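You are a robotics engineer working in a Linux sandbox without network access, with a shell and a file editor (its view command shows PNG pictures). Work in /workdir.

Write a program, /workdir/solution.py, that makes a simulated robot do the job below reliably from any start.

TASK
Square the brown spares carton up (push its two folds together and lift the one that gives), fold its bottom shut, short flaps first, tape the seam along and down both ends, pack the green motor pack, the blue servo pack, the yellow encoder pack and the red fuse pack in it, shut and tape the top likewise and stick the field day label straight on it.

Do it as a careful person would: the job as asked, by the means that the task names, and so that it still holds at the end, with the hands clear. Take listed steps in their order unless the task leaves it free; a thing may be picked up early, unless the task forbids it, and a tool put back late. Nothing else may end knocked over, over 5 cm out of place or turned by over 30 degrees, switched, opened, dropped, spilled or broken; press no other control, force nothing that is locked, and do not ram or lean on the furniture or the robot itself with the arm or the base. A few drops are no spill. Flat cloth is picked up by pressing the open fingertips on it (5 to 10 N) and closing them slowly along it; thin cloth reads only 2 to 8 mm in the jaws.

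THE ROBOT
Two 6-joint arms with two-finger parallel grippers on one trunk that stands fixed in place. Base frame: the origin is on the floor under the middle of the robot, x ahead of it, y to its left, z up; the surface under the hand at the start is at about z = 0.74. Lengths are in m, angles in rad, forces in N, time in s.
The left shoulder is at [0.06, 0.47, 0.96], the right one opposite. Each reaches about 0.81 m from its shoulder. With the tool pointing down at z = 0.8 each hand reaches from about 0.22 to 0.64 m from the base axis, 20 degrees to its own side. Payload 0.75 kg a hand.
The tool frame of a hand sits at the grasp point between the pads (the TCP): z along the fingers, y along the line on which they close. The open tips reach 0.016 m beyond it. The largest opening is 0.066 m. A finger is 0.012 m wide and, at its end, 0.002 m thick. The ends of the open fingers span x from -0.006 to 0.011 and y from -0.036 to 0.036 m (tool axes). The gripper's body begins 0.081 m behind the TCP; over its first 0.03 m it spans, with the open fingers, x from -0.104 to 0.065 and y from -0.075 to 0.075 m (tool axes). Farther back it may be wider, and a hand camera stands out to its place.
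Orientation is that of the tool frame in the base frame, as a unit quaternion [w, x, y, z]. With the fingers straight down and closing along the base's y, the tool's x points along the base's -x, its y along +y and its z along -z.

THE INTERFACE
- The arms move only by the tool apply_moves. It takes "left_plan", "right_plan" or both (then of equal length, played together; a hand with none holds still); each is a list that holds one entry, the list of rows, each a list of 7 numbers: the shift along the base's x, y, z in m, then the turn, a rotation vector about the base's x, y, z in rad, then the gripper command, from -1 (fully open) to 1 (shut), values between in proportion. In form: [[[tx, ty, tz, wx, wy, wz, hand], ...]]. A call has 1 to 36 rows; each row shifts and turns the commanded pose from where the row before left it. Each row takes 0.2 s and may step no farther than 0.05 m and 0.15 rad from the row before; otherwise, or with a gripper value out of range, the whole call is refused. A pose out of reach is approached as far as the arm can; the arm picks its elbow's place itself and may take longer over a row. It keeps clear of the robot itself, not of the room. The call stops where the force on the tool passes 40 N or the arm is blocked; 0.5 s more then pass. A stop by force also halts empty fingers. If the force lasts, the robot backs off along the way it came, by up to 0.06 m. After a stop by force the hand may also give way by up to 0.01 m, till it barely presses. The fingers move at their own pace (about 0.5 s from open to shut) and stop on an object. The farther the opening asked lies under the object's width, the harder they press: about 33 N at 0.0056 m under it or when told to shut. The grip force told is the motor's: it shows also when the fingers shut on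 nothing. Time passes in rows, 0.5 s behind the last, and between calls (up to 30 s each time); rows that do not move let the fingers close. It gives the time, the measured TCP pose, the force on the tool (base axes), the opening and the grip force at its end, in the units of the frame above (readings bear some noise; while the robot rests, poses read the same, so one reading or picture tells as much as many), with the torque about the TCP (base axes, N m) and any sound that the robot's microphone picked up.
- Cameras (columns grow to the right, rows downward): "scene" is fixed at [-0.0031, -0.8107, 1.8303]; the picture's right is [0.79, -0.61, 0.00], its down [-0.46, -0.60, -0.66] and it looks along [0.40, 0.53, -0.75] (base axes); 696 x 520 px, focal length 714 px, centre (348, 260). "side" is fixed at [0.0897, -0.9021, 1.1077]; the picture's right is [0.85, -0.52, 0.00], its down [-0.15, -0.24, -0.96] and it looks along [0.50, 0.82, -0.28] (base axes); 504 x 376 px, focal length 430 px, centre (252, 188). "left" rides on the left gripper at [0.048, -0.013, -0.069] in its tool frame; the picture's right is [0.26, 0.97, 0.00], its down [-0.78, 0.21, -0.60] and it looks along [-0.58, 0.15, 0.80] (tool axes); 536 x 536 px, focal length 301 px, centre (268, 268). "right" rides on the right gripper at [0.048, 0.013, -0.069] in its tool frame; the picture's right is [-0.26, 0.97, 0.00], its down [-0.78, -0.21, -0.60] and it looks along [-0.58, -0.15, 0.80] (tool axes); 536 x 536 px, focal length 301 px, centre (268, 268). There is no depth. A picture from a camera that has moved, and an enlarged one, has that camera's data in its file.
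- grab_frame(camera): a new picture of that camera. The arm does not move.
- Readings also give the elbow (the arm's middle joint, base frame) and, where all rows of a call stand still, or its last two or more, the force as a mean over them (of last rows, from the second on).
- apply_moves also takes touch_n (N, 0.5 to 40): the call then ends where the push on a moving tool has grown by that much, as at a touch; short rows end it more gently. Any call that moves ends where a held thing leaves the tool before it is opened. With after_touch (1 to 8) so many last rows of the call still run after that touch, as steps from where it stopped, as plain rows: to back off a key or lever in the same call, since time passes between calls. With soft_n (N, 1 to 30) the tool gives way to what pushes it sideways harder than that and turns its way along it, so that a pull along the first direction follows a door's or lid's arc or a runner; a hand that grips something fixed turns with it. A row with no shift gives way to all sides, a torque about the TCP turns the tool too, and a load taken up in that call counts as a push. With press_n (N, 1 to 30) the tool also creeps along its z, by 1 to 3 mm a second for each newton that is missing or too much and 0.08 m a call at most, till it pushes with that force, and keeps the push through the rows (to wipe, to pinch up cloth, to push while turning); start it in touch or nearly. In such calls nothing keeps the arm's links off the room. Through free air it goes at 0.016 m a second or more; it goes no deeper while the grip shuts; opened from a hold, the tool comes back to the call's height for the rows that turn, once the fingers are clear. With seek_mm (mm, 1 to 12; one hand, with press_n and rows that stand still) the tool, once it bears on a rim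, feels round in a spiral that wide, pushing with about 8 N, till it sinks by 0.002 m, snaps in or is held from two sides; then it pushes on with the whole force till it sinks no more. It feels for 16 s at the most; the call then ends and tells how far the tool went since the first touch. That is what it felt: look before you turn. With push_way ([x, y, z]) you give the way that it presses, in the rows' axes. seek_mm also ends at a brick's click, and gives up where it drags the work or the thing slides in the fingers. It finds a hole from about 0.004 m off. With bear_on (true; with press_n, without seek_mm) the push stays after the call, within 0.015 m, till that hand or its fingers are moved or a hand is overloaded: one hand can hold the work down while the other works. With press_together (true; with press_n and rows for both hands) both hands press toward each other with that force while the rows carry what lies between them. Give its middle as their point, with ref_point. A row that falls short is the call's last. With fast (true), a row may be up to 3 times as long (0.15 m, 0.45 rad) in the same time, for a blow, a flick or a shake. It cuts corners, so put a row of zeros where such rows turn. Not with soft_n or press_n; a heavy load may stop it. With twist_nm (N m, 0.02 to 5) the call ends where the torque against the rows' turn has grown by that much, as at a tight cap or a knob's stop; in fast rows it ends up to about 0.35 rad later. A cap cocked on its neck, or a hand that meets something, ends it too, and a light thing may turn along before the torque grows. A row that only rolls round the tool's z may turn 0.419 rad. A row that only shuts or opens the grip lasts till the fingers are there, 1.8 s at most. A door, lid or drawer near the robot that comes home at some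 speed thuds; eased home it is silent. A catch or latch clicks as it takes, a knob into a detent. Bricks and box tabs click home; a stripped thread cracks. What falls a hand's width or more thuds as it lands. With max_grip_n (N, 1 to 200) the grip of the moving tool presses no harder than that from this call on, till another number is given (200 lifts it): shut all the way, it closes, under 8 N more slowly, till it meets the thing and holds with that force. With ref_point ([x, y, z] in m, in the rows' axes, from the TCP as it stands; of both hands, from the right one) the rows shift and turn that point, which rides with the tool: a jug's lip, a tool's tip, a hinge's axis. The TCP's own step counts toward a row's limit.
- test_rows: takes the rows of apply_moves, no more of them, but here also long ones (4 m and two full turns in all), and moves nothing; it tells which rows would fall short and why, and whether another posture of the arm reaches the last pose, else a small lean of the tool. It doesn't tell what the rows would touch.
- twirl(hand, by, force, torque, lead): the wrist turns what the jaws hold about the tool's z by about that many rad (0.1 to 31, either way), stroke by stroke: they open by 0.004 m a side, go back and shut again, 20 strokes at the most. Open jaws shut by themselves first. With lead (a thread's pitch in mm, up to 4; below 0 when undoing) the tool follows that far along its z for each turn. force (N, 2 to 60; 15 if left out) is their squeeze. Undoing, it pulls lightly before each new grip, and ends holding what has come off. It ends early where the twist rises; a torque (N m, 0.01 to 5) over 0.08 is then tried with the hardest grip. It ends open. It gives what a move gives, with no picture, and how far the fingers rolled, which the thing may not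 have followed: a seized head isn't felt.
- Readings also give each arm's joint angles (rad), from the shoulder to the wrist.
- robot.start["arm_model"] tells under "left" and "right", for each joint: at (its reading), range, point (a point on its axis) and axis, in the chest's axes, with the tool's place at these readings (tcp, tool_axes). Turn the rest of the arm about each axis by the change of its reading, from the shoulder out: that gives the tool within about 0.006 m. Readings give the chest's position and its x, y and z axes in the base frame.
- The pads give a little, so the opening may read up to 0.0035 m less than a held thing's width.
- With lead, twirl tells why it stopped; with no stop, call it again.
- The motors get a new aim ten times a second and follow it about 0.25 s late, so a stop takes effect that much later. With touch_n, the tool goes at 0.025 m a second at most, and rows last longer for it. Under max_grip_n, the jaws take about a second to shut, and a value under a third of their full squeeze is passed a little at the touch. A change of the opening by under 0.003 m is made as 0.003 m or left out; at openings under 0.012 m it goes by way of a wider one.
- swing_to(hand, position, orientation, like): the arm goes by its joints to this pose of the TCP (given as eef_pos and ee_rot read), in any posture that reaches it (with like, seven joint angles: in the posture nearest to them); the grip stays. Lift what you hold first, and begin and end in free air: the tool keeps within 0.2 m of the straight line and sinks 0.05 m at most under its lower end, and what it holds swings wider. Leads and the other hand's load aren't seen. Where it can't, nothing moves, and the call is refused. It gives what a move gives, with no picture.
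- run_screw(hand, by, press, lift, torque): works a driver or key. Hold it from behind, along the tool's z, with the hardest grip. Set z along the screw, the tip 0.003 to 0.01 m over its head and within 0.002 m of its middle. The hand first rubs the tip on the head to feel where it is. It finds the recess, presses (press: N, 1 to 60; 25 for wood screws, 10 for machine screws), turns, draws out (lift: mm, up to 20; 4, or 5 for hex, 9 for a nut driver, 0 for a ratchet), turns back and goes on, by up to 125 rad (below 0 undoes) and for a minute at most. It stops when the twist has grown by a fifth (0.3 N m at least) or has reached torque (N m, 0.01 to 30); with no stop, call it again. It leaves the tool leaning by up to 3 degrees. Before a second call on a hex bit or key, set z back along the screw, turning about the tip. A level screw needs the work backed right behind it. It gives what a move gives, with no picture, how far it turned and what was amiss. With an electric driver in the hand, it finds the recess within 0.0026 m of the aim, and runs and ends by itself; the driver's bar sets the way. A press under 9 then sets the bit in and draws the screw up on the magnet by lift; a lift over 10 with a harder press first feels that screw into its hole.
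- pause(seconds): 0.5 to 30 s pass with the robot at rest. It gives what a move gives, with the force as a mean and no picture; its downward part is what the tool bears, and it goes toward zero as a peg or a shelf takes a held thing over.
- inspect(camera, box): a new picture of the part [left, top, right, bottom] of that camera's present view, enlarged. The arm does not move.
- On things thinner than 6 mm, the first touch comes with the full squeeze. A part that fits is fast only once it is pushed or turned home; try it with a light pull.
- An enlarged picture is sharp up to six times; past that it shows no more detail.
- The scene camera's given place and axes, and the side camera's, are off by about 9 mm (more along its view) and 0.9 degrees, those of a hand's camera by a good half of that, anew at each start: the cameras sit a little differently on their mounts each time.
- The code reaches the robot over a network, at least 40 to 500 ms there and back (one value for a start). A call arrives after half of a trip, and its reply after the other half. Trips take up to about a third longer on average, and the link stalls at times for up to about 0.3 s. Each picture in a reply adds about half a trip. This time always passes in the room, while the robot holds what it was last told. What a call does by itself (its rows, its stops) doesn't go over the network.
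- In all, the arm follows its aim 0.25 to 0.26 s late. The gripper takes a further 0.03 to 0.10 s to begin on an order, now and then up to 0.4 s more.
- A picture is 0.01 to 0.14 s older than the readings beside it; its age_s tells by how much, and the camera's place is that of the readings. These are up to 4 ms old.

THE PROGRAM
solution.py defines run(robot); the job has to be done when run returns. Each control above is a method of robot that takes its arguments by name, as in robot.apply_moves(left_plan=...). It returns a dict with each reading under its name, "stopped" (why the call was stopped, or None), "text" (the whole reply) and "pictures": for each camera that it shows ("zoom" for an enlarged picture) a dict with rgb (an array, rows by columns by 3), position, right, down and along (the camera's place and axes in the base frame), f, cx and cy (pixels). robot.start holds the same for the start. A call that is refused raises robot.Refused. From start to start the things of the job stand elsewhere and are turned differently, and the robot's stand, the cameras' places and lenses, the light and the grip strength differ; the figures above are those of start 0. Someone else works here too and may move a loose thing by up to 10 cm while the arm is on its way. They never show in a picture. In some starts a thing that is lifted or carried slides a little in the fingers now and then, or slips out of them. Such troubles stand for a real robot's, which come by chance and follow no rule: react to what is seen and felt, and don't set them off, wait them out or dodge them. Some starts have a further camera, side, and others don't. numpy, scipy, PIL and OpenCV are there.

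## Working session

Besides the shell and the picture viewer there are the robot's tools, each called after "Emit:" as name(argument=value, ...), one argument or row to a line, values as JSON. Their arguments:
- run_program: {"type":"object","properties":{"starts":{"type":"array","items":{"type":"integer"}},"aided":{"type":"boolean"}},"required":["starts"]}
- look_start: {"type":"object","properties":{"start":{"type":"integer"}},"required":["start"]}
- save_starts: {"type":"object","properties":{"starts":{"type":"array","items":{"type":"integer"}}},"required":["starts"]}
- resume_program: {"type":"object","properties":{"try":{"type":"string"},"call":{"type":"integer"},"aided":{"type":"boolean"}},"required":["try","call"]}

Start 0 reads:
time_s: 0.0
left_eef_pos: [0.3472, 0.0569, 0.9866]
left_ee_rot: [-0.005, 0.003, 1.0, 0.007]
left_ft_force: [-0.4, -0.4, -0.5]
left_moment: [-0.01, 0.0, -0.01]
left_finger_gap: 0.066
left_finger_force: 0.1
left_joint angles: [0.963, 0.546, 0.0, 1.021, 0.002, 1.593, 0.956]
left_elbow: [0.178, 0.2999, 1.1851]
right_eef_pos: [0.4397, -0.3542, 1.0507]
right_ee_rot: [-0.007, -0.001, 1.0, -0.002]
right_ft_force: [0.4, 0.2, 0.1]
right_moment: [0.03, 0.01, -0.02]
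right_finger_gap: 0.066
right_finger_force: 0.0
right_joint angles: [0.297, 0.136, 0.0, 1.429, -0.002, 1.59, 0.295]
right_elbow: [0.156, -0.441, 1.249]
chest position: [-0.0001, 0.0001, 0.96]
chest axes: [[1.0, 0.0, 0.0], [0.0, 1.0, 0.0], [0.0, 0.0, 1.0]]
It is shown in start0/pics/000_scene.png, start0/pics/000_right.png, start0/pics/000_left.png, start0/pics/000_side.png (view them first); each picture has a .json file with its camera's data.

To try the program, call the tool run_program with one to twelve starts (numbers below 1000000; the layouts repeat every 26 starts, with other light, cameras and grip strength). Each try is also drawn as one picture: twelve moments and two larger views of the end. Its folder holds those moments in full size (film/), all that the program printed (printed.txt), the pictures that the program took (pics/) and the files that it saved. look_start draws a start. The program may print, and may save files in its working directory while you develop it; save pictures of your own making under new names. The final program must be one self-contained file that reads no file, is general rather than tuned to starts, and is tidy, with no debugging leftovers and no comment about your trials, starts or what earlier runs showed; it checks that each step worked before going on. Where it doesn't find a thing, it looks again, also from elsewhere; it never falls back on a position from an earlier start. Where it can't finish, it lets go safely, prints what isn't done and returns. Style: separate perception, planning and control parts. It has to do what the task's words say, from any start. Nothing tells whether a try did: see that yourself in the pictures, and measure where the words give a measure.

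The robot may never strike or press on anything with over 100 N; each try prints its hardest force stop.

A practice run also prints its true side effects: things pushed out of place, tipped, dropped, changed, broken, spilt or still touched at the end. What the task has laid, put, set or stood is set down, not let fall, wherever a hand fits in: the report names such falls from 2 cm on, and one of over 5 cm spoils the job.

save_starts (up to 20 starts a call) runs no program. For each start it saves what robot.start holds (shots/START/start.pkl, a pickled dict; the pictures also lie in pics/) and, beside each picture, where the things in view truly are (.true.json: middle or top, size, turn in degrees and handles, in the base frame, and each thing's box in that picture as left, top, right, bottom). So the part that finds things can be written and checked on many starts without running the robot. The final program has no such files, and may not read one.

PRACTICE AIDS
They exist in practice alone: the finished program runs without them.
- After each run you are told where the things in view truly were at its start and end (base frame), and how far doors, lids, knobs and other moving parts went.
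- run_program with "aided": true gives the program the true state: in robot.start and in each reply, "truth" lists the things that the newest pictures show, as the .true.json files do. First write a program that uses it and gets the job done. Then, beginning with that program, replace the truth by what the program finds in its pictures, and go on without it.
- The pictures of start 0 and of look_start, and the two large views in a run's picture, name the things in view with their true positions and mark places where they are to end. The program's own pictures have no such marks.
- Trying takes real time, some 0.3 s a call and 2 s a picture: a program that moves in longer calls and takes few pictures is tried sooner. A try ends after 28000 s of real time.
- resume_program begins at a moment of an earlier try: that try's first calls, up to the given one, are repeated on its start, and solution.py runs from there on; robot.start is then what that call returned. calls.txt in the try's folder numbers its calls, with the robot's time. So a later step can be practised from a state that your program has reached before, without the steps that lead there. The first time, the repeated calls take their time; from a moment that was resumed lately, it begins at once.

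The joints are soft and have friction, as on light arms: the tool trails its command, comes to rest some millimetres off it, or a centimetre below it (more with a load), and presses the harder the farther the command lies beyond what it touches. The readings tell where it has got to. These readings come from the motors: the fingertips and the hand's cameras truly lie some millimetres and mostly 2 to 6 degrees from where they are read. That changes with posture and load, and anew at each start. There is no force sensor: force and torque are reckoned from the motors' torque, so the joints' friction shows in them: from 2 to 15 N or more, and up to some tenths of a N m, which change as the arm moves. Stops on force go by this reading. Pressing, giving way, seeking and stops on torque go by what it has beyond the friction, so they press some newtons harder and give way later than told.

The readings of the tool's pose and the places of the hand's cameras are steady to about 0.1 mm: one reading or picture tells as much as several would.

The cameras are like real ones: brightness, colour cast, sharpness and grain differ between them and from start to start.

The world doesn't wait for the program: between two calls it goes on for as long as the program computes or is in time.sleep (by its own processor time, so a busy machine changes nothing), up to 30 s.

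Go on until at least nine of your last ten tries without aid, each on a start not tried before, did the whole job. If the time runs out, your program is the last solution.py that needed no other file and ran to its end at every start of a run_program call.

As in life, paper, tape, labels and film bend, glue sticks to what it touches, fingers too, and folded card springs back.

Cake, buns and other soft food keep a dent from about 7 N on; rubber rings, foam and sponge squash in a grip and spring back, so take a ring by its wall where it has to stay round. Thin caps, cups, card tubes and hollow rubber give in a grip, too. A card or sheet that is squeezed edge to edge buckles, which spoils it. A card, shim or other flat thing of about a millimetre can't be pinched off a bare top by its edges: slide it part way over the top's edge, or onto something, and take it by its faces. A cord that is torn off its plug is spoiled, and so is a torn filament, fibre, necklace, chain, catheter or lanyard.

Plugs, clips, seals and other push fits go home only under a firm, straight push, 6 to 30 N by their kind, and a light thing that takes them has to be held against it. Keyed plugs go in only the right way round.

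```bash
cd /workdir; ls -laR . | head -50; cat start0/pics/*.json; nproc; free -g; python3 -V
```

```text
.:
total 16
drwxr-xr-x  4 agent agent 4096 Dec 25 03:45 .
drwxr-xr-x 22 root  root  4096 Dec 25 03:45 ..
drwxr-xr-x  2 agent agent 4096 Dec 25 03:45 pics
drwxr-xr-x  3 agent agent 4096 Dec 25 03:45 start0

./pics:
total 8
drwxr-xr-x 2 agent agent 4096 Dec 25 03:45 .
drwxr-xr-x 4 agent agent 4096 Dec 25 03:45 ..

./start0:
total 12
drwxr-xr-x 3 agent agent 4096 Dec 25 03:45 .
drwxr-xr-x 4 agent agent 4096 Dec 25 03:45 ..
drwxr-xr-x 2 agent agent 4096 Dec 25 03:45 pics

./start0/pics:
total 1608
drwxr-xr-x 2 agent agent   4096 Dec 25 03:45 .
drwxr-xr-x 3 agent agent   4096 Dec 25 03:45 ..
-rw-r--r-- 1 agent agent    195 Jan  1  1970 000_left.json
-rw-r--r-- 1 agent agent 341281 Jan  1  1970 000_left.png
-rw-r--r-- 1 agent agent    199 Jan  1  1970 000_right.json
-rw-r--r-- 1 agent agent 376304 Jan  1  1970 000_right.png
-rw-r--r-- 1 agent agent    199 Jan  1  1970 000_scene.json
-rw-r--r-- 1 agent agent 573703 Jan  1  1970 000_scene.png
-rw-r--r-- 1 agent agent    198 Jan  1  1970 000_side.json
-rw-r--r-- 1 agent agent 322448 Jan  1  1970 000_side.png
{"position": [0.3, 0.0443, 1.0564], "right": [-0.2522, 0.9676, 0.0165], "down": [0.7818, 0.1937, 0.5926], "along": [0.5701, 0.1624, -0.8053], "f": 301.3, "cx": 268.0, "cy": 268.0, "age_s": 0.036}{"position": [0.3928, -0.3403, 1.1205], "right": [0.2533, 0.9673, -0.0078], "down": [0.783, -0.2003, 0.589], "along": [0.5682, -0.1553, -0.8081], "f": 301.3, "cx": 268.0, "cy": 268.0, "age_s": 0.049}{"position": [-0.0031, -0.8107, 1.8303], "right": [0.794, -0.6079, 0.0], "down": [-0.4558, -0.5952, -0.6618], "along": [0.4023, 0.5255, -0.7497], "f": 714.3, "cx": 348.0, "cy": 260.0, "age_s": 0.028}{"position": [0.0897, -0.9021, 1.1077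], "right": [0.8547, -0.5191, 0.0], "down": [-0.1475, -0.243, -0.9587], "along": [0.4976, 0.8195, -0.2843], "f": 429.7, "cx": 252.0, "cy": 188.0, "age_s": 0.049}2
               total        used        free      shared  buff/cache   available
Mem:               3           0           3           0           0           3
Swap:              0           0           0
Python 3.13.15
```

View /workdir/start0/pics/000_scene.png

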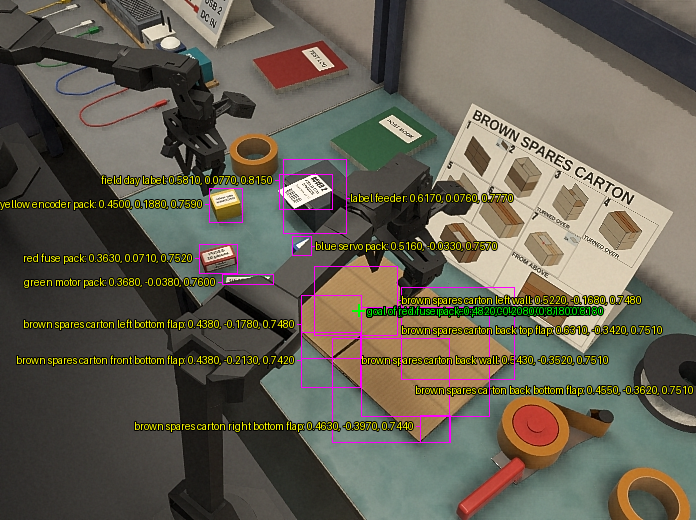

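View /workdir/start0/pics/000_right.png

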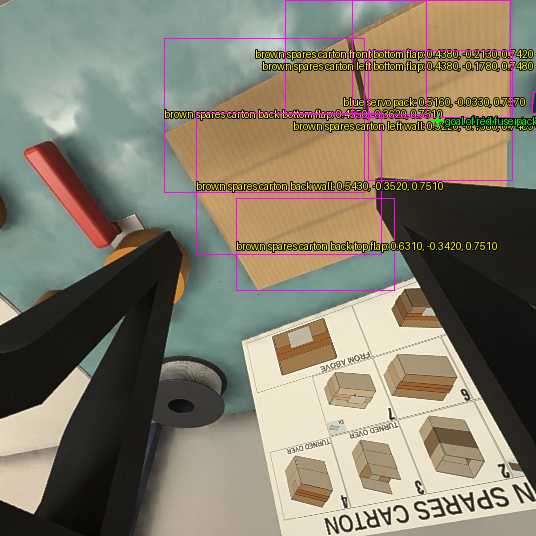

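View /workdir/start0/pics/000_left.png

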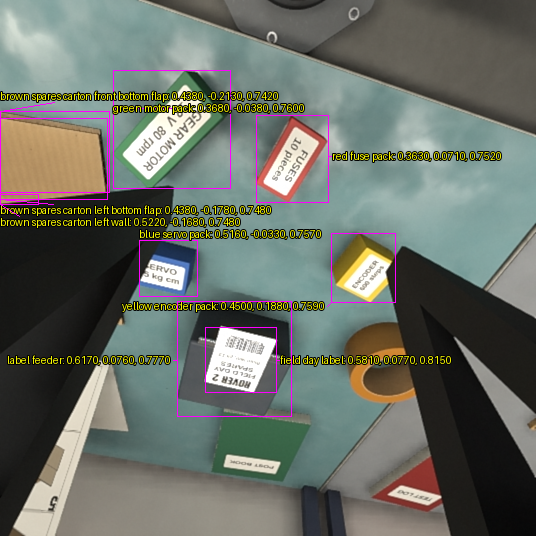

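View /workdir/start0/pics/000_side.png

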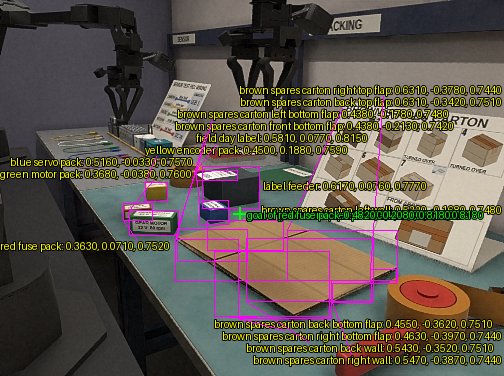

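Emit:
save_starts(
  starts=[0,1,2,3,4,5,6,7,8,9,10,11,12,13,14,15,16,17,18,19],
)

```text
shots/0: start.pkl, pics/000_scene.true.json, pics/000_right.true.json, pics/000_left.true.json, pics/000_side.true.json
shots/1: start.pkl, pics/000_scene.true.json, pics/000_right.true.json, pics/000_left.true.json, pics/000_side.true.json
shots/2: start.pkl, pics/000_scene.true.json, pics/000_right.true.json, pics/000_left.true.json, pics/000_side.true.json
shots/3: start.pkl, pics/000_scene.true.json, pics/000_right.true.json, pics/000_left.true.json, pics/000_side.true.json
shots/4: start.pkl, pics/000_scene.true.json, pics/000_right.true.json, pics/000_left.true.json, pics/000_side.true.json
shots/5: start.pkl, pics/000_scene.true.json, pics/000_right.true.json, pics/000_left.true.json, pics/000_side.true.json
shots/6: start.pkl, pics/000_scene.true.json, pics/000_right.true.json, pics/000_left.true.json, pics/000_side.true.json
shots/7: start.pkl, pics/000_scene.true.json, pics/000_right.true.json, pics/000_left.true.json, pics/000_side.true.json
shots/8: start.pkl, pics/000_scene.true.json, pics/000_right.true.json, pics/000_left.true.json, pics/000_side.true.json
shots/9: start.pkl, pics/000_scene.true.json, pics/000_right.true.json, pics/000_left.true.json, pics/000_side.true.json
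shots/10: start.pkl, pics/000_scene.true.json, pics/000_right.true.json, pics/000_left.true.json, pics/000_side.true.json
shots/11: start.pkl, pics/000_scene.true.json, pics/000_right.true.json, pics/000_left.true.json, pics/000_side.true.json
shots/12: start.pkl, pics/000_scene.true.json, pics/000_right.true.json, pics/000_left.true.json, pics/000_side.true.json
shots/13: start.pkl, pics/000_scene.true.json, pics/000_right.true.json, pics/000_left.true.json, pics/000_side.true.json
shots/14: start.pkl, pics/000_scene.true.json, pics/000_right.true.json, pics/000_left.true.json, pics/000_side.true.json
shots/15: start.pkl, pics/000_scene.true.json, pics/000_right.true.json, pics/000_left.true.json, pics/000_side.true.json
shots/16: start.pkl, pics/000_scene.true.json, pics/000_right.true.json, pics/000_left.true.json, pics/000_side.true.json
shots/17: start.pkl, pics/000_scene.true.json, pics/000_right.true.json, pics/000_left.true.json, pics/000_side.true.json
shots/18: start.pkl, pics/000_scene.true.json, pics/000_right.true.json, pics/000_left.true.json, pics/000_side.true.json
shots/19: start.pkl, pics/000_scene.true.json, pics/000_right.true.json, pics/000_left.true.json, pics/000_side.true.json
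```

Emit:
save_starts(
  starts=[20,21,22,23,24,25],
)

```text
shots/20: start.pkl, pics/000_scene.true.json, pics/000_right.true.json, pics/000_left.true.json, pics/000_side.true.json
shots/21: start.pkl, pics/000_scene.true.json, pics/000_right.true.json, pics/000_left.true.json, pics/000_side.true.json
shots/22: start.pkl, pics/000_scene.true.json, pics/000_right.true.json, pics/000_left.true.json, pics/000_side.true.json
shots/23: start.pkl, pics/000_scene.true.json, pics/000_right.true.json, pics/000_left.true.json, pics/000_side.true.json
shots/24: start.pkl, pics/000_scene.true.json, pics/000_right.true.json, pics/000_left.true.json, pics/000_side.true.json
shots/25: start.pkl, pics/000_scene.true.json, pics/000_right.true.json, pics/000_left.true.json, pics/000_side.true.json
```

```bash
cd /workdir; ls shots/0 shots/0/pics; cat shots/0/pics/000_scene.true.json; echo; python3 -c "
import pickle
d=pickle.load(open('shots/0/start.pkl','rb'))
for k,v in d.items():
    if k=='pictures':
        for c,p in v.items(): print(c,{a:(b if a!='rgb' else b.shape) for a,b in p.items()})
    else: print(k,':',v)
"
```

```text
shots/0:
pics
start.pkl

shots/0/pics:
000_left.json
000_left.png
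000_left.true.json
000_right.json
000_right.png
000_right.true.json
000_scene.json
000_scene.png
000_scene.true.json
000_side.json
000_side.png
000_side.true.json
{"time_s": 0.0, "things": [{"name": "green motor pack", "centre": [0.368, -0.038, 0.76], "size": [0.096, 0.042, 0.04], "yaw": -35.0, "tilt": 0, "foot_top_z": [0.74, 0.78], "box": [222, 274, 273, 284]}, {"name": "brown spares carton inside", "top": [0.482, -0.208, 0.818], "size": [0.208, 0.138], "yaw": -84.0}, {"name": "blue servo pack", "centre": [0.516, -0.033, 0.757], "size": [0.062, 0.046, 0.034], "yaw": 90.0, "tilt": 0, "foot_top_z": [0.74, 0.774], "box": [292, 236, 311, 255]}, {"name": "yellow encoder pack", "centre": [0.45, 0.188, 0.759], "size": [0.054, 0.048, 0.038], "yaw": 167.0, "tilt": 0, "foot_top_z": [0.74, 0.778], "box": [209, 188, 242, 222]}, {"name": "red fuse pack", "centre": [0.363, 0.071, 0.752], "size": [0.066, 0.038, 0.024], "yaw": -14.0, "tilt": 0, "foot_top_z": [0.74, 0.764], "box": [199, 244, 237, 273]}, {"name": "field day label", "centre": [0.581, 0.077, 0.815], "size": [0.062, 0.093, 0.0], "yaw": -91.0, "tilt": 0, "foot_top_z": [0.814, 0.816], "box": [279, 174, 332, 209]}, {"name": "brown spares carton back bottom flap", "centre": [0.455, -0.362, 0.751], "handles": [[0.429, -0.401, 0.751]], "moves": "turns", "axis": [0.11, -0.99, 0.0], "pivot": [0.493, -0.358, 0.751], "now": 0.0, "shut_open": [90.0, 0.0], "box": [332, 338, 449, 442]}, {"name": "brown spares carton right bottom flap", "centre": [0.463, -0.397, 0.744], "handles": [[0.43, -0.376, 0.744]], "moves": "turns", "axis": [-0.11, 0.99, -0.03], "pivot": [0.501, -0.392, 0.744], "now": -0.0, "shut_open": [90.0, 0.0], "box": [420, 415, 450, 442]}, {"name": "brown spares carton back wall", "centre": [0.543, -0.352, 0.751], "moves": "turns",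 "axis": [-0.99, -0.11, 0.0], "pivot": [0.555, -0.462, 0.749], "now": 178.0, "shut_open": [90.0, 0.0], "box": [361, 307, 489, 416]}, {"name": "brown spares carton right wall", "centre": [0.547, -0.387, 0.744], "moves": "turns", "axis": [-0.99, -0.11, 0.0], "pivot": [0.539, -0.313, 0.743], "now": 2.0, "shut_open": [90.0, 0.0]}, {"name": "brown spares carton front bottom flap", "centre": [0.438, -0.213, 0.742], "handles": [[0.404, -0.181, 0.742]], "moves": "turns", "axis": [-0.11, 0.99, 0.0], "pivot": [0.476, -0.209, 0.742], "now": 0.0, "shut_open": [90.0, 0.0], "box": [301, 332, 360, 387]}, {"name": "brown spares carton left bottom flap", "centre": [0.438, -0.178, 0.748], "handles": [[0.411, -0.205, 0.749]], "moves": "turns", "axis": [0.11, -0.99, 0.03], "pivot": [0.476, -0.174, 0.748], "now": 0.0, "shut_open": [90.0, 0.0], "box": [301, 295, 361, 358]}, {"name": "label feeder", "centre": [0.617, 0.076, 0.777], "size": [0.12, 0.118, 0.075], "yaw": -91.0, "tilt": 0, "foot_top_z": [0.74, 0.815], "box": [283, 159, 346, 233]}, {"name": "brown spares carton back top flap", "centre": [0.631, -0.342, 0.751], "handles": [[0.661, -0.339, 0.751]], "moves": "turns", "axis": [-0.11, 0.99, 0.0], "pivot": [0.593, -0.347, 0.751], "now": 0.0, "shut_open": [90.0, 0.0], "box": [401, 287, 514, 379]}, {"name": "brown spares carton right top flap", "centre": [0.631, -0.378, 0.744], "handles": [[0.661, -0.374, 0.744]], "moves": "turns", "axis": [0.11, -0.99, 0.03], "pivot": [0.593, -0.382, 0.744], "now": -0.0, "shut_open": [90.0, 0.0]}, {"name": "brown spares carton left wall", "centre": [0.522, -0.168, 0.748], "moves": "turns", "axis": [-0.99, -0.11, 0.0], "pivot": [0.531, -0.243, 0.749], "now": 2.0, "shut_open": [90.0, 0.0], "box": [314, 266, 397, 335]}]}
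stopped : None
text : time_s: 0.0
left_eef_pos: [0.3472, 0.0569, 0.9866]
left_ee_rot: [-0.005, 0.003, 1.0, 0.007]
left_ft_force: [-0.4, -0.4, -0.5]
left_moment: [-0.01, 0.0, -0.01]
left_finger_gap: 0.066
left_finger_force: 0.1
left_joint angles: [0.963, 0.546, 0.0, 1.021, 0.002, 1.593, 0.956]
left_elbow: [0.178, 0.2999, 1.1851]
right_eef_pos: [0.4397, -0.3542, 1.0507]
right_ee_rot: [-0.007, -0.001, 1.0, -0.002]
right_ft_force: [0.4, 0.2, 0.1]
right_moment: [0.03, 0.01, -0.02]
right_finger_gap: 0.066
right_finger_force: 0.0
right_joint angles: [0.297, 0.136, 0.0, 1.429, -0.002, 1.59, 0.295]
right_elbow: [0.156, -0.441, 1.249]
chest position: [-0.0001, 0.0001, 0.96]
chest axes: [[1.0, 0.0, 0.0], [0.0, 1.0, 0.0], [0.0, 0.0, 1.0]]
time_s : 0.0
left_eef_pos : [0.3472, 0.0569, 0.9866]
left_ee_rot : [-0.005, 0.003, 1.0, 0.007]
left_ft_force : [-0.4, -0.4, -0.5]
left_moment : [-0.01, 0.0, -0.01]
left_finger_gap : 0.066
left_finger_force : 0.1
left_joint angles : [0.963, 0.546, 0.0, 1.021, 0.002, 1.593, 0.956]
left_elbow : [0.178, 0.2999, 1.1851]
right_eef_pos : [0.4397, -0.3542, 1.0507]
right_ee_rot : [-0.007, -0.001, 1.0, -0.002]
right_ft_force : [0.4, 0.2, 0.1]
right_moment : [0.03, 0.01, -0.02]
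right_finger_gap : 0.066
right_finger_force : 0.0
right_joint angles : [0.297, 0.136, 0.0, 1.429, -0.002, 1.59, 0.295]
right_elbow : [0.156, -0.441, 1.249]
chest position : [-0.0001, 0.0001, 0.96]
chest axes : [[1.0, 0.0, 0.0], [0.0, 1.0, 0.0], [0.0, 0.0, 1.0]]
scene {'position': array([-0.0031, -0.8107,  1.8303]), 'right': array([ 0.794 , -0.6079,  0.    ]), 'down': array([-0.4558, -0.5952, -0.6618]), 'along': array([ 0.4023,  0.5255, -0.7497]), 'f': 714.3, 'cx': 348.0, 'cy': 260.0, 'age_s': 0.028, 'rgb': (520, 696, 3)}
right {'position': array([ 0.3928, -0.3403,  1.1205]), 'right': array([ 0.2533,  0.9673, -0.0078]), 'down': array([ 0.783 , -0.2003,  0.589 ]), 'along': array([ 0.5682, -0.1553, -0.8081]), 'f': 301.3, 'cx': 268.0, 'cy': 268.0, 'age_s': 0.049, 'rgb': (536, 536, 3)}
left {'position': array([0.3   , 0.0443, 1.0564]), 'right': array([-0.2522,  0.9676,  0.0165]), 'down': array([0.7818, 0.1937, 0.5926]), 'along': array([ 0.5701,  0.1624, -0.8053]), 'f': 301.3, 'cx': 268.0, 'cy': 268.0, 'age_s': 0.036, 'rgb': (536, 536, 3)}
side {'position': array([ 0.0897, -0.9021,  1.1077]), 'right': array([ 0.8547, -0.5191,  0.    ]), 'down': array([-0.1475, -0.243 , -0.9587]), 'along': array([ 0.4976,  0.8195, -0.2843]), 'f': 429.7, 'cx': 252.0, 'cy': 188.0, 'age_s': 0.049, 'rgb': (376, 504, 3)}
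arm_model : {'left': {'at': [0.96272, 0.54629, 0.0, 1.02084, 0.00157, 1.59296, 0.95731], 'range': [[-3.05433, 3.05433], [-1.81514, 1.22173], [0.0, 0.0], [0.03491, 3.10669], [-3.05433, 3.05433], [-1.8326, 2.19911], [-3.05433, 3.05433]], 'point': [[0.06, 0.47, -0.048], [0.06, 0.47, 0.0], [0.06, 0.47, 0.0], [0.1781, 0.3003, 0.2254], [0.2923, 0.1361, 0.2261], [0.3495, 0.0541, 0.2265], [0.3482, 0.0556, 0.1217]], 'axis': [[0.0, 0.0, -1.0], [0.8208, 0.5712, 0.0], [0.0, 0.0, 0.0], [0.8208, 0.5712, 0.0], [-0.5712, 0.8208, -0.0036], [0.8208, 0.5712, -0.0016], [0.012, -0.0144, 0.9998]], 'slides': [False, False, False, False, False, False, False], 'tcp': [0.3472, 0.0569, 0.0267], 'tool_axes': [[-0.9999, 0.0047, 0.0113], [0.0048, 0.9999, 0.0143], [-0.0112, 0.0144, -0.9998]]}, 'right': {'at': [0.29706, 0.13683, 0.0, 1.42942, -0.00122, 1.59052, 0.29444], 'range': [[-3.05433, 3.05433], [-1.81514, 1.22173], [0.0, 0.0], [0.03491, 3.10669], [-3.05433, 3.05433], [-1.8326, 2.19911], [-3.05433, 3.05433]], 'point': [[0.06, -0.47, -0.0481], [0.06, -0.47, 0.0], [0.06, -0.47, 0.0], [0.1556, -0.4408, 0.2891], [0.3468, -0.3822, 0.29], [0.4424, -0.353, 0.2904], [0.4409, -0.3536, 0.1857]], 'axis': [[0.0, 0.0, 1.0], [-0.2926, 0.9562, 0.0], [0.0, 0.0, 0.0], [-0.2926, 0.9562, 0.0], [0.9562, 0.2926, 0.0044], [-0.2926, 0.9562, -0.0012], [-0.0143, -0.0056, -0.9999]], 'slides': [False, False, False, False, False, False, False], 'tcp': [0.4396, -0.3541, 0.0907], 'tool_axes': [[-0.9999, -0.0017, 0.0135], [-0.0018, 1.0, -0.0056], [-0.0135, -0.0056, -0.9999]]}}
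```

```bash
cd /workdir; mkdir -p v; cat > mont.py <<'E'
import sys
from PIL import Image
def mont(files,cols,out,scale=1.0):
    ims=[Image.open(f).convert('RGB') if isinstance(f,str) else Image.fromarray(f) for f in files]
    ims=[i.resize((int(i.width*scale),int(i.height*scale)),Image.LANCZOS) for i in ims]
    w=max(i.width for i in ims);h=max(i.height for i in ims)
    rows=(len(ims)+cols-1)//cols
    M=Image.new('RGB',(w*cols,h*rows))
    for k,i in enumerate(ims): M.paste(i,((k%cols)*w,(k//cols)*h))
    M.save(out)
if __name__=='__main__':
    mont(sys.argv[4:],int(sys.argv[1]),sys.argv[3],float(sys.argv[2]))
E
python3 mont.py 3 1 v/a.png shots/{0,1,2,3,4,5}/pics/000_scene.png
cat > summ.py <<'E'
import json,glob,pickle,sys
for s in range(26):
    T={}
    for f in glob.glob(f'shots/{s}/pics/*.true.json'):
        for t in json.load(open(f))['things']: T[t['name']]=t
    d=pickle.load(open(f'shots/{s}/start.pkl','rb'))
    print('==',s,[k for k in ('scene','side') if k in d],d['scene']['position'],d['chest position'],d['left_eef_pos'],d['right_eef_pos'])
    for n,t in T.items():
        if 'flap' in n or 'wall' in n: continue
        print('   ',n,t.get('centre',t.get('top')),t.get('size'),t.get('yaw'))
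E
python3 summ.py | head -120
```

```text
Traceback (most recent call last):
  File "/workdir/summ.py", line 7, in <module>
    print('==',s,[k for k in ('scene','side') if k in d],d['scene']['position'],d['chest position'],d['left_eef_pos'],d['right_eef_pos'])
                                                         ~^^^^^^^^^
KeyError: 'scene'
```

View /workdir/v/a.png

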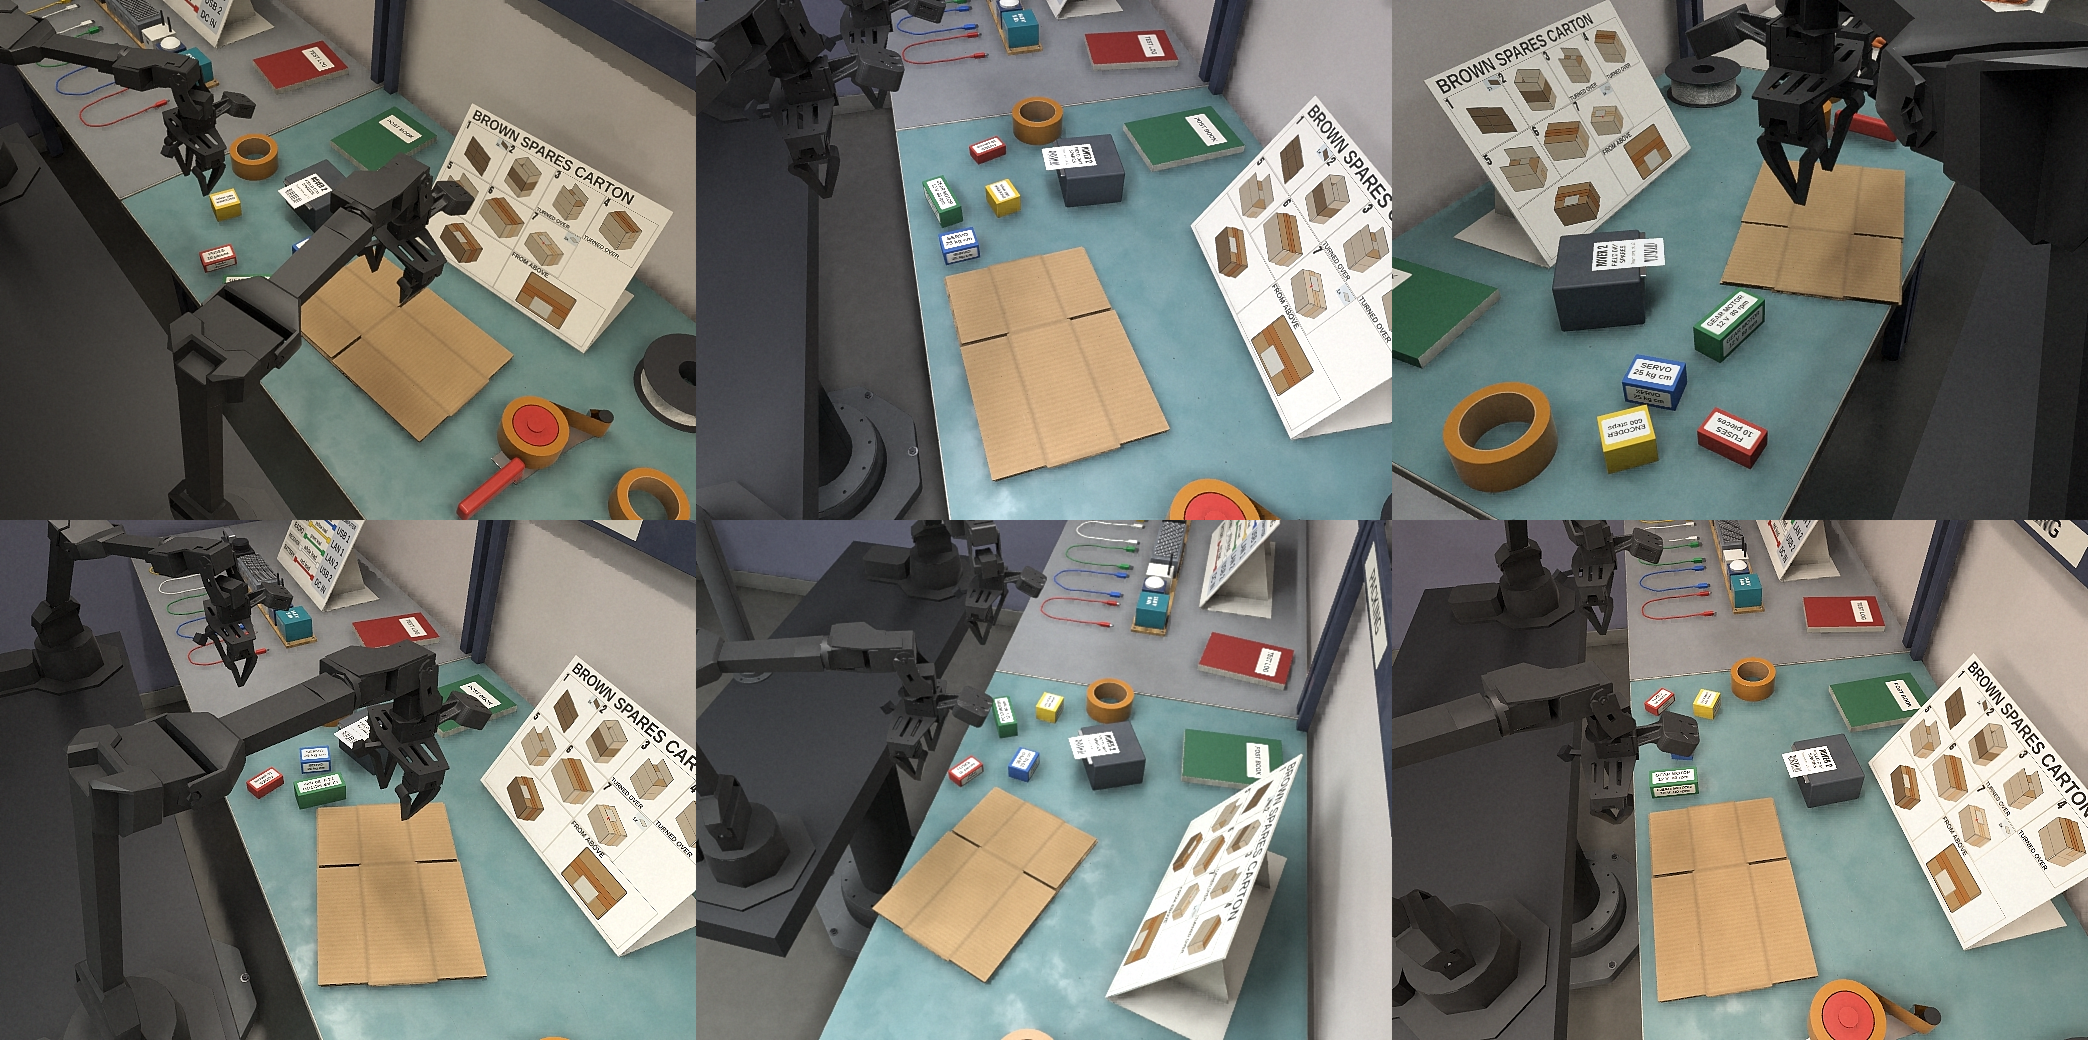

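```bash
cd /workdir; cat > summ.py <<'E'
import json,glob,pickle,sys
names=set()
for s in range(26):
    T={}
    for f in glob.glob(f'shots/{s}/pics/*.true.json'):
        for t in json.load(open(f))['things']: T[t['name']]=t
    names|=set(T)
    d=pickle.load(open(f'shots/{s}/start.pkl','rb'))
    P=d['pictures']
    print('==',s,[k for k in ('side',) if k in P],P['scene']['position'],P['scene']['f'],d['chest position'],d['arm_model']['left']['point'][1])
    o=[]
    for n,t in sorted(T.items()):
        if 'flap' in n or 'wall' in n: continue
        o.append('%s %s %s'%(n.replace('brown spares ','')[:10],t.get('centre',t.get('top')),t.get('yaw')))
    print('   ',' | '.join(o))
print(names)
E
python3 summ.py
```

```text
== 0 ['side'] [-0.0031 -0.8107  1.8303] 714.3 [-0.0001, 0.0001, 0.96] [0.06, 0.47, 0.0]
    blue servo [0.516, -0.033, 0.757] 90.0 | carton ins [0.482, -0.208, 0.818] -84.0 | field day  [0.581, 0.077, 0.815] -91.0 | green moto [0.368, -0.038, 0.76] -35.0 | label feed [0.617, 0.076, 0.777] -91.0 | red fuse p [0.363, 0.071, 0.752] -14.0 | yellow enc [0.45, 0.188, 0.759] 167.0
== 1 ['side'] [ 0.3835 -0.7159  1.5282] 597.7 [0.0001, -0.0001, 0.96] [0.06, 0.47, 0.0]
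    blue servo [0.413, 0.015, 0.757] 4.0 | carton [0.507, -0.142, 0.742] -87.0 | carton ins [0.463, -0.144, 0.818] -87.0 | field day  [0.644, 0.137, 0.815] -95.0 | green moto [0.399, 0.133, 0.76] -77.0 | label feed [0.68, 0.133, 0.777] -95.0 | red fuse p [0.51, 0.272, 0.752] -162.0 | yellow enc [0.511, 0.115, 0.759] 103.0
== 2 ['side'] [0.1394 0.6182 1.3301] 666.1 [-0.0001, -0.0001, 0.96] [0.06, 0.47, 0.0]
    blue servo [0.48, 0.187, 0.757] -167.0 | carton [0.419, -0.161, 0.742] -74.0 | carton ins [0.376, -0.173, 0.818] -74.0 | field day  [0.604, 0.054, 0.815] -55.0 | green moto [0.448, 0.062, 0.76] -99.0 | red fuse p [0.365, 0.214, 0.752] -3.0 | yellow enc [0.461, 0.271, 0.759] 45.0
== 3 ['side'] [ 0.2037 -0.81    1.5428] 559.8 [0.0001, 0.0, 0.9602] [0.06, 0.47, 0.0]
    blue servo [0.48, 0.024, 0.757] -17.0 | carton [0.514, -0.243, 0.742] -111.0 | carton ins [0.472, -0.227, 0.818] -111.0 | field day  [0.576, 0.003, 0.815] -75.0 | green moto [0.454, -0.068, 0.76] 173.0 | red fuse p [0.363, 0.006, 0.752] -160.0 | yellow enc [0.357, 0.157, 0.759] 136.0
== 4 ['side'] [ 0.7226 -1.0446  1.8044] 699.9 [0.0001, -0.0001, 0.9601] [0.06, 0.47, 0.0]
    blue servo [0.44, -0.06, 0.757] 81.0 | carton [0.477, -0.269, 0.742] -110.0 | carton ins [0.435, -0.254, 0.818] -110.0 | field day  [0.581, -0.025, 0.815] -64.0 | green moto [0.358, 0.073, 0.76] 117.0 | red fuse p [0.325, -0.104, 0.752] 60.0 | yellow enc [0.45, 0.128, 0.759] 82.0
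== 5 ['side'] [ 0.4061 -0.7867  1.5704] 519.0 [0.0, 0.0, 0.96] [0.06, 0.47, 0.0]
    blue servo [0.394, -0.002, 0.757] 76.0 | carton [0.435, -0.276, 0.742] -90.0 | carton ins [0.39, -0.276, 0.818] -90.0 | field day  [0.635, -0.144, 0.815] -86.0 | green moto [0.366, -0.109, 0.76] -2.0 | red fuse p [0.351, 0.148, 0.752] 47.0 | yellow enc [0.46, 0.115, 0.759] 63.0
== 6 ['side'] [ 0.1446 -1.0123  1.782 ] 714.3 [-0.0001, -0.0001, 0.9599] [0.06, 0.47, 0.0]
    blue servo [0.445, 0.026, 0.757] -83.0 | carton [0.426, -0.277, 0.742] -113.0 | carton ins [0.385, -0.26, 0.818] -113.0 | field day  [0.564, -0.006, 0.815] -91.0 | green moto [0.315, -0.064, 0.76] -116.0 | label feed [0.601, -0.007, 0.777] -91.0 | red fuse p [0.351, 0.211, 0.752] 48.0 | yellow enc [0.34, 0.073, 0.759] -14.0
== 7 ['side'] [ 0.2133 -0.8501  1.8165] 714.3 [0.0, -0.0, 0.9599] [0.06, 0.47, 0.0]
    blue servo [0.505, 0.034, 0.757] -89.0 | carton [0.471, -0.182, 0.742] -105.0 | carton ins [0.428, -0.17, 0.818] -105.0 | field day  [0.611, 0.081, 0.815] -119.0 | green moto [0.359, -0.016, 0.76] -7.0 | red fuse p [0.367, 0.078, 0.752] -173.0 | yellow enc [0.52, 0.161, 0.759] 88.0
== 8 ['side'] [ 0.1181 -0.7586  1.4372] 633.6 [-0.0001, -0.0, 0.9599] [0.06, 0.47, 0.0]
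    blue servo [0.58, -0.101, 0.757] 53.0 | carton [0.383, -0.287, 0.742] -7.0 | carton ins [0.377, -0.331, 0.818] -7.0 | field day  [0.501, 0.013, 0.815] -90.0 | green moto [0.329, 0.038, 0.76] -167.0 | red fuse p [0.402, 0.117, 0.752] 161.0 | red tape g [0.433, -0.629, 0.769] 15.0 | yellow enc [0.421, -0.121, 0.759] 109.0
== 9 ['side'] [-0.034   0.266   1.5725] 664.4 [-0.0001, 0.0001, 0.9601] [0.06, 0.47, 0.0]
    blue servo [0.452, -0.125, 0.757] -175.0 | carton [0.47, -0.275, 0.742] -90.0 | carton ins [0.425, -0.275, 0.818] -90.0 | field day  [0.575, -0.03, 0.815] -90.0 | green moto [0.338, 0.01, 0.76] -12.0 | red fuse p [0.369, 0.132, 0.752] -57.0 | yellow enc [0.337, -0.09, 0.759] 120.0
== 10 ['side'] [ 0.0546 -1.2779  2.0045] 714.3 [0.0, -0.0001, 0.9599] [0.06, 0.47, 0.0]
    blue servo [0.506, 0.005, 0.757] -121.0 | carton [0.421, -0.178, 0.742] -99.0 | carton ins [0.377, -0.17, 0.818] -99.0 | field day  [0.592, 0.051, 0.815] -87.0 | green moto [0.389, 0.022, 0.76] -56.0 | red fuse p [0.411, 0.262, 0.752] 96.0 | yellow enc [0.504, 0.111, 0.759] -21.0
== 11 ['side'] [-0.016   0.4044  1.5065] 651.2 [0.0, 0.0001, 0.9599] [0.06, 0.47, 0.0]
    blue servo [0.375, 0.181, 0.757] -74.0 | carton [0.374, -0.148, 0.742] -86.0 | carton ins [0.33, -0.151, 0.818] -86.0 | field day  [0.58, 0.079, 0.815] -87.0 | green moto [0.437, 0.055, 0.76] -91.0 | label feed [0.616, 0.08, 0.777] -87.0 | parcel tap [0.58, 0.33, 0.764] 90.0 | red fuse p [0.508, 0.139, 0.752] -73.0 | yellow enc [0.445, 0.279, 0.759] -98.0
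== 12 ['side'] [0.523  0.6955 1.3979] 561.4 [0.0003, -0.0, 0.96] [0.06, 0.47, 0.0]
    blue servo [0.494, 0.073, 0.757] 157.0 | carton [0.406, -0.107, 0.742] -96.0 | carton ins [0.361, -0.102, 0.818] -96.0 | field day  [0.583, 0.187, 0.815] -77.0 | green moto [0.362, 0.069, 0.76] -13.0 | label feed [0.619, 0.195, 0.777] -77.0 | red fuse p [0.616, -0.061, 0.752] 177.0 | yellow enc [0.361, 0.151, 0.759] -4.0
== 13 ['side'] [ 0.3738 -0.9994  1.406 ] 577.5 [0.0, -0.0, 0.9602] [0.06, 0.47, 0.0]
    blue servo [0.343, -0.109, 0.757] -13.0 | carton ins [0.488, -0.206, 0.818] -145.0 | field day  [0.59, -0.005, 0.815] -73.0 | green moto [0.353, 0.005, 0.76] -99.0 | red fuse p [0.465, 0.024, 0.752] 93.0 | yellow enc [0.369, 0.156, 0.759] -156.0
== 14 ['side'] [-0.0555 -1.0527  1.6521] 714.3 [0.0, -0.0, 0.9601] [0.06, 0.47, 0.0]
    blue servo [0.438, -0.101, 0.757] -41.0 | carton [0.509, -0.284, 0.742] -68.0 | carton ins [0.467, -0.301, 0.818] -68.0 | field day  [0.608, -0.044, 0.815] -76.0 | green moto [0.335, -0.013, 0.76] -90.0 | red fuse p [0.349, 0.174, 0.752] -74.0 | yellow enc [0.414, 0.062, 0.759] 107.0
== 15 ['side'] [ 0.0338 -1.0163  2.2894] 714.3 [0.0001, 0.0001, 0.9601] [0.06, 0.47, 0.0]
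    blue servo [0.451, 0.054, 0.757] -174.0 | carton ins [0.451, -0.144, 0.818] -90.0 | field day  [0.597, 0.104, 0.815] -89.0 | green moto [0.463, 0.279, 0.76] 97.0 | red fuse p [0.338, 0.136, 0.752] -7.0 | yellow enc [0.348, 0.034, 0.759] -38.0
== 16 ['side'] [ 0.1111 -1.0069  1.5962] 714.3 [-0.0001, -0.0001, 0.96] [0.06, 0.47, 0.0]
    blue servo [0.433, 0.135, 0.757] -76.0 | carton [0.532, -0.171, 0.742] -94.0 | carton ins [0.488, -0.169, 0.818] -94.0 | field day  [0.602, 0.095, 0.815] -94.0 | green moto [0.437, 0.044, 0.76] -178.0 | red fuse p [0.508, 0.248, 0.752] -109.0 | yellow enc [0.513, 0.156, 0.759] -107.0
== 17 ['side'] [ 0.2195 -0.8253  1.5058] 552.4 [-0.0003, 0.0001, 0.9601] [0.06, 0.47, 0.0]
    blue servo [0.486, -0.05, 0.757] -49.0 | carton [0.453, -0.259, 0.742] -30.0 | carton ins [0.431, -0.298, 0.818] -30.0 | field day  [0.614, -0.103, 0.815] -92.0 | green moto [0.363, 0.013, 0.76] 78.0 | parcel tap [0.58, 0.18, 0.764] 90.0 | red fuse p [0.483, 0.172, 0.752] 84.0 | yellow enc [0.322, 0.112, 0.759] 163.0
== 18 ['side'] [ 0.1767 -0.7461  1.3878] 582.6 [0.0001, 0.0001, 0.9599] [0.06, 0.47, 0.0]
    blue servo [0.509, 0.184, 0.757] -130.0 | carton [0.379, -0.094, 0.742] -84.0 | carton ins [0.334, -0.099, 0.818] -84.0 | field day  [0.625, 0.146, 0.815] -60.0 | green moto [0.364, 0.105, 0.76] 169.0 | red fuse p [0.364, 0.221, 0.752] 95.0 | yellow enc [0.51, 0.274, 0.759] -127.0
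== 19 ['side'] [ 0.2046 -0.8008  1.4285] 610.2 [0.0001, 0.0002, 0.96] [0.06, 0.47, 0.0]
    blue servo [0.506, 0.203, 0.757] -9.0 | carton [0.462, -0.107, 0.742] -84.0 | carton ins [0.418, -0.111, 0.818] -84.0 | field day  [0.619, 0.088, 0.815] -93.0 | green moto [0.49, 0.08, 0.76] 39.0 | red fuse p [0.397, 0.191, 0.752] -80.0 | yellow enc [0.443, 0.309, 0.759] -80.0
== 20 ['side'] [ 0.0775 -0.7868  1.4097] 653.7 [0.0002, 0.0, 0.96] [0.06, 0.47, 0.0]
    blue servo [0.452, 0.02, 0.757] -148.0 | carton [0.383, -0.21, 0.742] -86.0 | carton ins [0.338, -0.213, 0.818] -86.0 | field day  [0.551, 0.03, 0.815] -87.0 | green moto [0.455, 0.154, 0.76] -75.0 | red fuse p [0.34, 0.212, 0.752] -112.0 | yellow enc [0.355, 0.003, 0.759] 168.0
== 21 ['side'] [ 0.3527 -0.8751  1.5755] 612.6 [0.0001, -0.0001, 0.96] [0.06, 0.47, 0.0]
    blue servo [0.427, -0.064, 0.757] -66.0 | carton [0.428, -0.251, 0.742] -80.0 | carton ins [0.384, -0.259, 0.818] -80.0 | field day  [0.623, -0.036, 0.815] -61.0 | green moto [0.353, 0.039, 0.76] -168.0 | red fuse p [0.356, 0.156, 0.752] 141.0 | yellow enc [0.493, 0.034, 0.759] -35.0
== 22 ['side'] [ 0.146  -1.1893  1.6621] 714.3 [0.0001, -0.0001, 0.9599] [0.06, 0.47, 0.0]
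    blue servo [0.532, -0.054, 0.757] 105.0 | carton [0.454, -0.288, 0.742] -68.0 | carton ins [0.413, -0.305, 0.818] -68.0 | field day  [0.624, -0.149, 0.815] -69.0 | green moto [0.326, -0.073, 0.76] 98.0 | red fuse p [0.449, 0.116, 0.752] -167.0 | yellow enc [0.363, 0.185, 0.759] 107.0
== 23 ['side'] [ 0.2444 -0.7498  1.455 ] 624.0 [0.0001, -0.0001, 0.9601] [0.06, 0.47, 0.0]
    blue servo [0.481, -0.013, 0.757] 179.0 | carton [0.47, -0.175, 0.742] -90.0 | carton ins [0.425, -0.175, 0.818] -90.0 | field day  [0.575, 0.07, 0.815] -90.0 | green moto [0.353, 0.119, 0.76] -57.0 | red fuse p [0.488, 0.134, 0.752] -115.0 | yellow enc [0.461, 0.224, 0.759] -43.0
== 24 ['side'] [ 0.1602 -0.725   1.531 ] 612.1 [-0.0, 0.0001, 0.9599] [0.06, 0.47, 0.0]
    blue servo [0.451, 0.077, 0.757] 84.0 | carton [0.484, -0.228, 0.742] -121.0 | carton ins [0.446, -0.205, 0.818] -121.0 | field day  [0.593, 0.065, 0.815] -72.0 | green moto [0.374, 0.03, 0.76] -94.0 | red fuse p [0.339, 0.149, 0.752] 55.0 | yellow enc [0.443, 0.164, 0.759] -89.0
== 25 ['side'] [ 0.3366 -0.7381  1.5042] 554.4 [0.0002, -0.0001, 0.9602] [0.06, 0.47, 0.0]
    blue servo [0.533, 0.196, 0.757] -100.0 | carton ins [0.475, -0.175, 0.818] -90.0 | field day  [0.625, 0.07, 0.815] -90.0 | green moto [0.439, 0.077, 0.76] -136.0 | red fuse p [0.541, 0.092, 0.752] -51.0 | yellow enc [0.448, 0.231, 0.759] -25.0
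{'blue servo pack', 'red tape gun', 'brown spares carton front top flap', 'brown spares carton left bottom flap', 'parcel tape roll', 'brown spares carton left wall', 'brown spares carton left top flap', 'green motor pack', 'red fuse pack', 'brown spares carton back bottom flap', 'brown spares carton inside', 'brown spares carton right bottom flap', 'field day label', 'brown spares carton back wall', 'brown spares carton front bottom flap', 'brown spares carton back top flap', 'brown spares carton right top flap', 'brown spares carton right wall', 'yellow encoder pack', 'brown spares carton', 'label feeder'}
```

```bash
cd /workdir; python3 mont.py 4 0.72 v/a.png shots/{6,7,8,9,10,11,12,13,14,15,16,17}/pics/000_scene.png; python3 - <<'E'
import json,glob
for s in (8,1):
    T={}
    for f in glob.glob(f'shots/{s}/pics/*.true.json'):
        for t in json.load(open(f))['things']: T[t['name']]=t
    for n,t in T.items():
        if 'pack' in n: continue
        t.pop('box',None);print(t)
    print()
E
```

```text
{'name': 'brown spares carton', 'centre': [0.383, -0.287, 0.742], 'size': [0.22, 0.101, 0.004], 'yaw': -7.0, 'tilt': 0, 'foot_top_z': [0.74, 0.743]}
{'name': 'brown spares carton inside', 'top': [0.377, -0.331, 0.818], 'size': [0.208, 0.138], 'yaw': -7.0}
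{'name': 'field day label', 'centre': [0.501, 0.013, 0.815], 'size': [0.062, 0.093, 0.0], 'yaw': -90.0, 'tilt': 0, 'foot_top_z': [0.814, 0.816]}
{'name': 'brown spares carton left bottom flap', 'centre': [0.337, -0.367, 0.748], 'handles': [[0.357, -0.399, 0.749]], 'moves': 'turns', 'axis': [0.99, -0.13, 0.03], 'pivot': [0.342, -0.329, 0.748], 'now': 0.0, 'shut_open': [90.0, 0.0]}
{'name': 'brown spares carton front bottom flap', 'centre': [0.371, -0.375, 0.742], 'handles': [[0.332, -0.4, 0.742]], 'moves': 'turns', 'axis': [-0.99, 0.13, 0.0], 'pivot': [0.376, -0.337, 0.742], 'now': 0.0, 'shut_open': [90.0, 0.0]}
{'name': 'brown spares carton left wall', 'centre': [0.348, -0.282, 0.748], 'moves': 'turns', 'axis': [-0.13, -0.99, 0.0], 'pivot': [0.423, -0.292, 0.749], 'now': 2.0, 'shut_open': [90.0, 0.0]}
{'name': 'brown spares carton back bottom flap', 'centre': [0.52, -0.394, 0.751], 'handles': [[0.552, -0.429, 0.751]], 'moves': 'turns', 'axis': [0.99, -0.13, 0.0], 'pivot': [0.525, -0.357, 0.751], 'now': 0.0, 'shut_open': [90.0, 0.0]}
{'name': 'brown spares carton back wall', 'centre': [0.532, -0.306, 0.751], 'moves': 'turns', 'axis': [-0.13, -0.99, 0.0], 'pivot': [0.641, -0.321, 0.749], 'now': 178.0, 'shut_open': [90.0, 0.0]}
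{'name': 'brown spares carton left top flap', 'centre': [0.359, -0.198, 0.748], 'handles': [[0.363, -0.169, 0.748]], 'moves': 'turns', 'axis': [-0.99, 0.13, -0.03], 'pivot': [0.354, -0.236, 0.748], 'now': 0.0, 'shut_open': [90.0, 0.0]}
{'name': 'brown spares carton right bottom flap', 'centre': [0.555, -0.395, 0.744], 'handles': [[0.528, -0.421, 0.744]], 'moves': 'turns', 'axis': [-0.99, 0.13, -0.03], 'pivot': [0.56, -0.357, 0.744], 'now': -0.0, 'shut_open': [90.0, 0.0]}
{'name': 'brown spares carton front top flap', 'centre': [0.394, -0.199, 0.742], 'handles': [[0.398, -0.169, 0.742]], 'moves': 'turns', 'axis': [0.99, -0.13, 0.0], 'pivot': [0.39, -0.237, 0.742], 'now': 0.0, 'shut_open': [90.0, 0.0]}
{'name': 'red tape gun', 'centre': [0.433, -0.629, 0.769], 'size': [0.307, 0.125, 0.058], 'yaw': 15.0, 'tilt': 0, 'foot_top_z': [0.74, 0.798], 'handles': [[0.347, -0.67, 0.769]]}

{'name': 'brown spares carton', 'centre': [0.507, -0.142, 0.742], 'size': [0.22, 0.101, 0.004], 'yaw': -87.0, 'tilt': 0, 'foot_top_z': [0.74, 0.743]}
{'name': 'brown spares carton inside', 'top': [0.463, -0.144, 0.818], 'size': [0.208, 0.138], 'yaw': -87.0}
{'name': 'field day label', 'centre': [0.644, 0.137, 0.815], 'size': [0.062, 0.093, 0.0], 'yaw': -95.0, 'tilt': 0, 'foot_top_z': [0.814, 0.816]}
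{'name': 'brown spares carton left bottom flap', 'centre': [0.421, -0.111, 0.748], 'handles': [[0.392, -0.136, 0.749]], 'moves': 'turns', 'axis': [0.05, -1.0, 0.03], 'pivot': [0.459, -0.109, 0.748], 'now': 0.0, 'shut_open': [90.0, 0.0]}
{'name': 'brown spares carton front bottom flap', 'centre': [0.418, -0.146, 0.742], 'handles': [[0.387, -0.112, 0.742]], 'moves': 'turns', 'axis': [-0.05, 1.0, 0.0], 'pivot': [0.457, -0.144, 0.742], 'now': 0.0, 'shut_open': [90.0, 0.0]}
{'name': 'brown spares carton left wall', 'centre': [0.506, -0.107, 0.748], 'moves': 'turns', 'axis': [-1.0, -0.05, 0.0], 'pivot': [0.509, -0.182, 0.749], 'now': 2.0, 'shut_open': [90.0, 0.0]}
{'name': 'brown spares carton back bottom flap', 'centre': [0.425, -0.296, 0.751], 'handles': [[0.397, -0.333, 0.751]], 'moves': 'turns', 'axis': [0.05, -1.0, 0.0], 'pivot': [0.463, -0.294, 0.751], 'now': 0.0, 'shut_open': [90.0, 0.0]}
{'name': 'brown spares carton right bottom flap', 'centre': [0.431, -0.33, 0.744], 'handles': [[0.4, -0.308, 0.744]], 'moves': 'turns', 'axis': [-0.05, 1.0, -0.03], 'pivot': [0.469, -0.329, 0.744], 'now': -0.0, 'shut_open': [90.0, 0.0]}
{'name': 'label feeder', 'centre': [0.68, 0.133, 0.777], 'size': [0.12, 0.118, 0.075], 'yaw': -95.0, 'tilt': 0, 'foot_top_z': [0.74, 0.815]}
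{'name': 'brown spares carton left top flap', 'centre': [0.59, -0.103, 0.748], 'handles': [[0.62, -0.102, 0.748]], 'moves': 'turns', 'axis': [-0.05, 1.0, -0.03], 'pivot': [0.552, -0.105, 0.748], 'now': 0.0, 'shut_open': [90.0, 0.0]}
{'name': 'brown spares carton back wall', 'centre': [0.514, -0.292, 0.751], 'moves': 'turns', 'axis': [-1.0, -0.05, 0.0], 'pivot': [0.519, -0.401, 0.749], 'now': 178.0, 'shut_open': [90.0, 0.0]}
```

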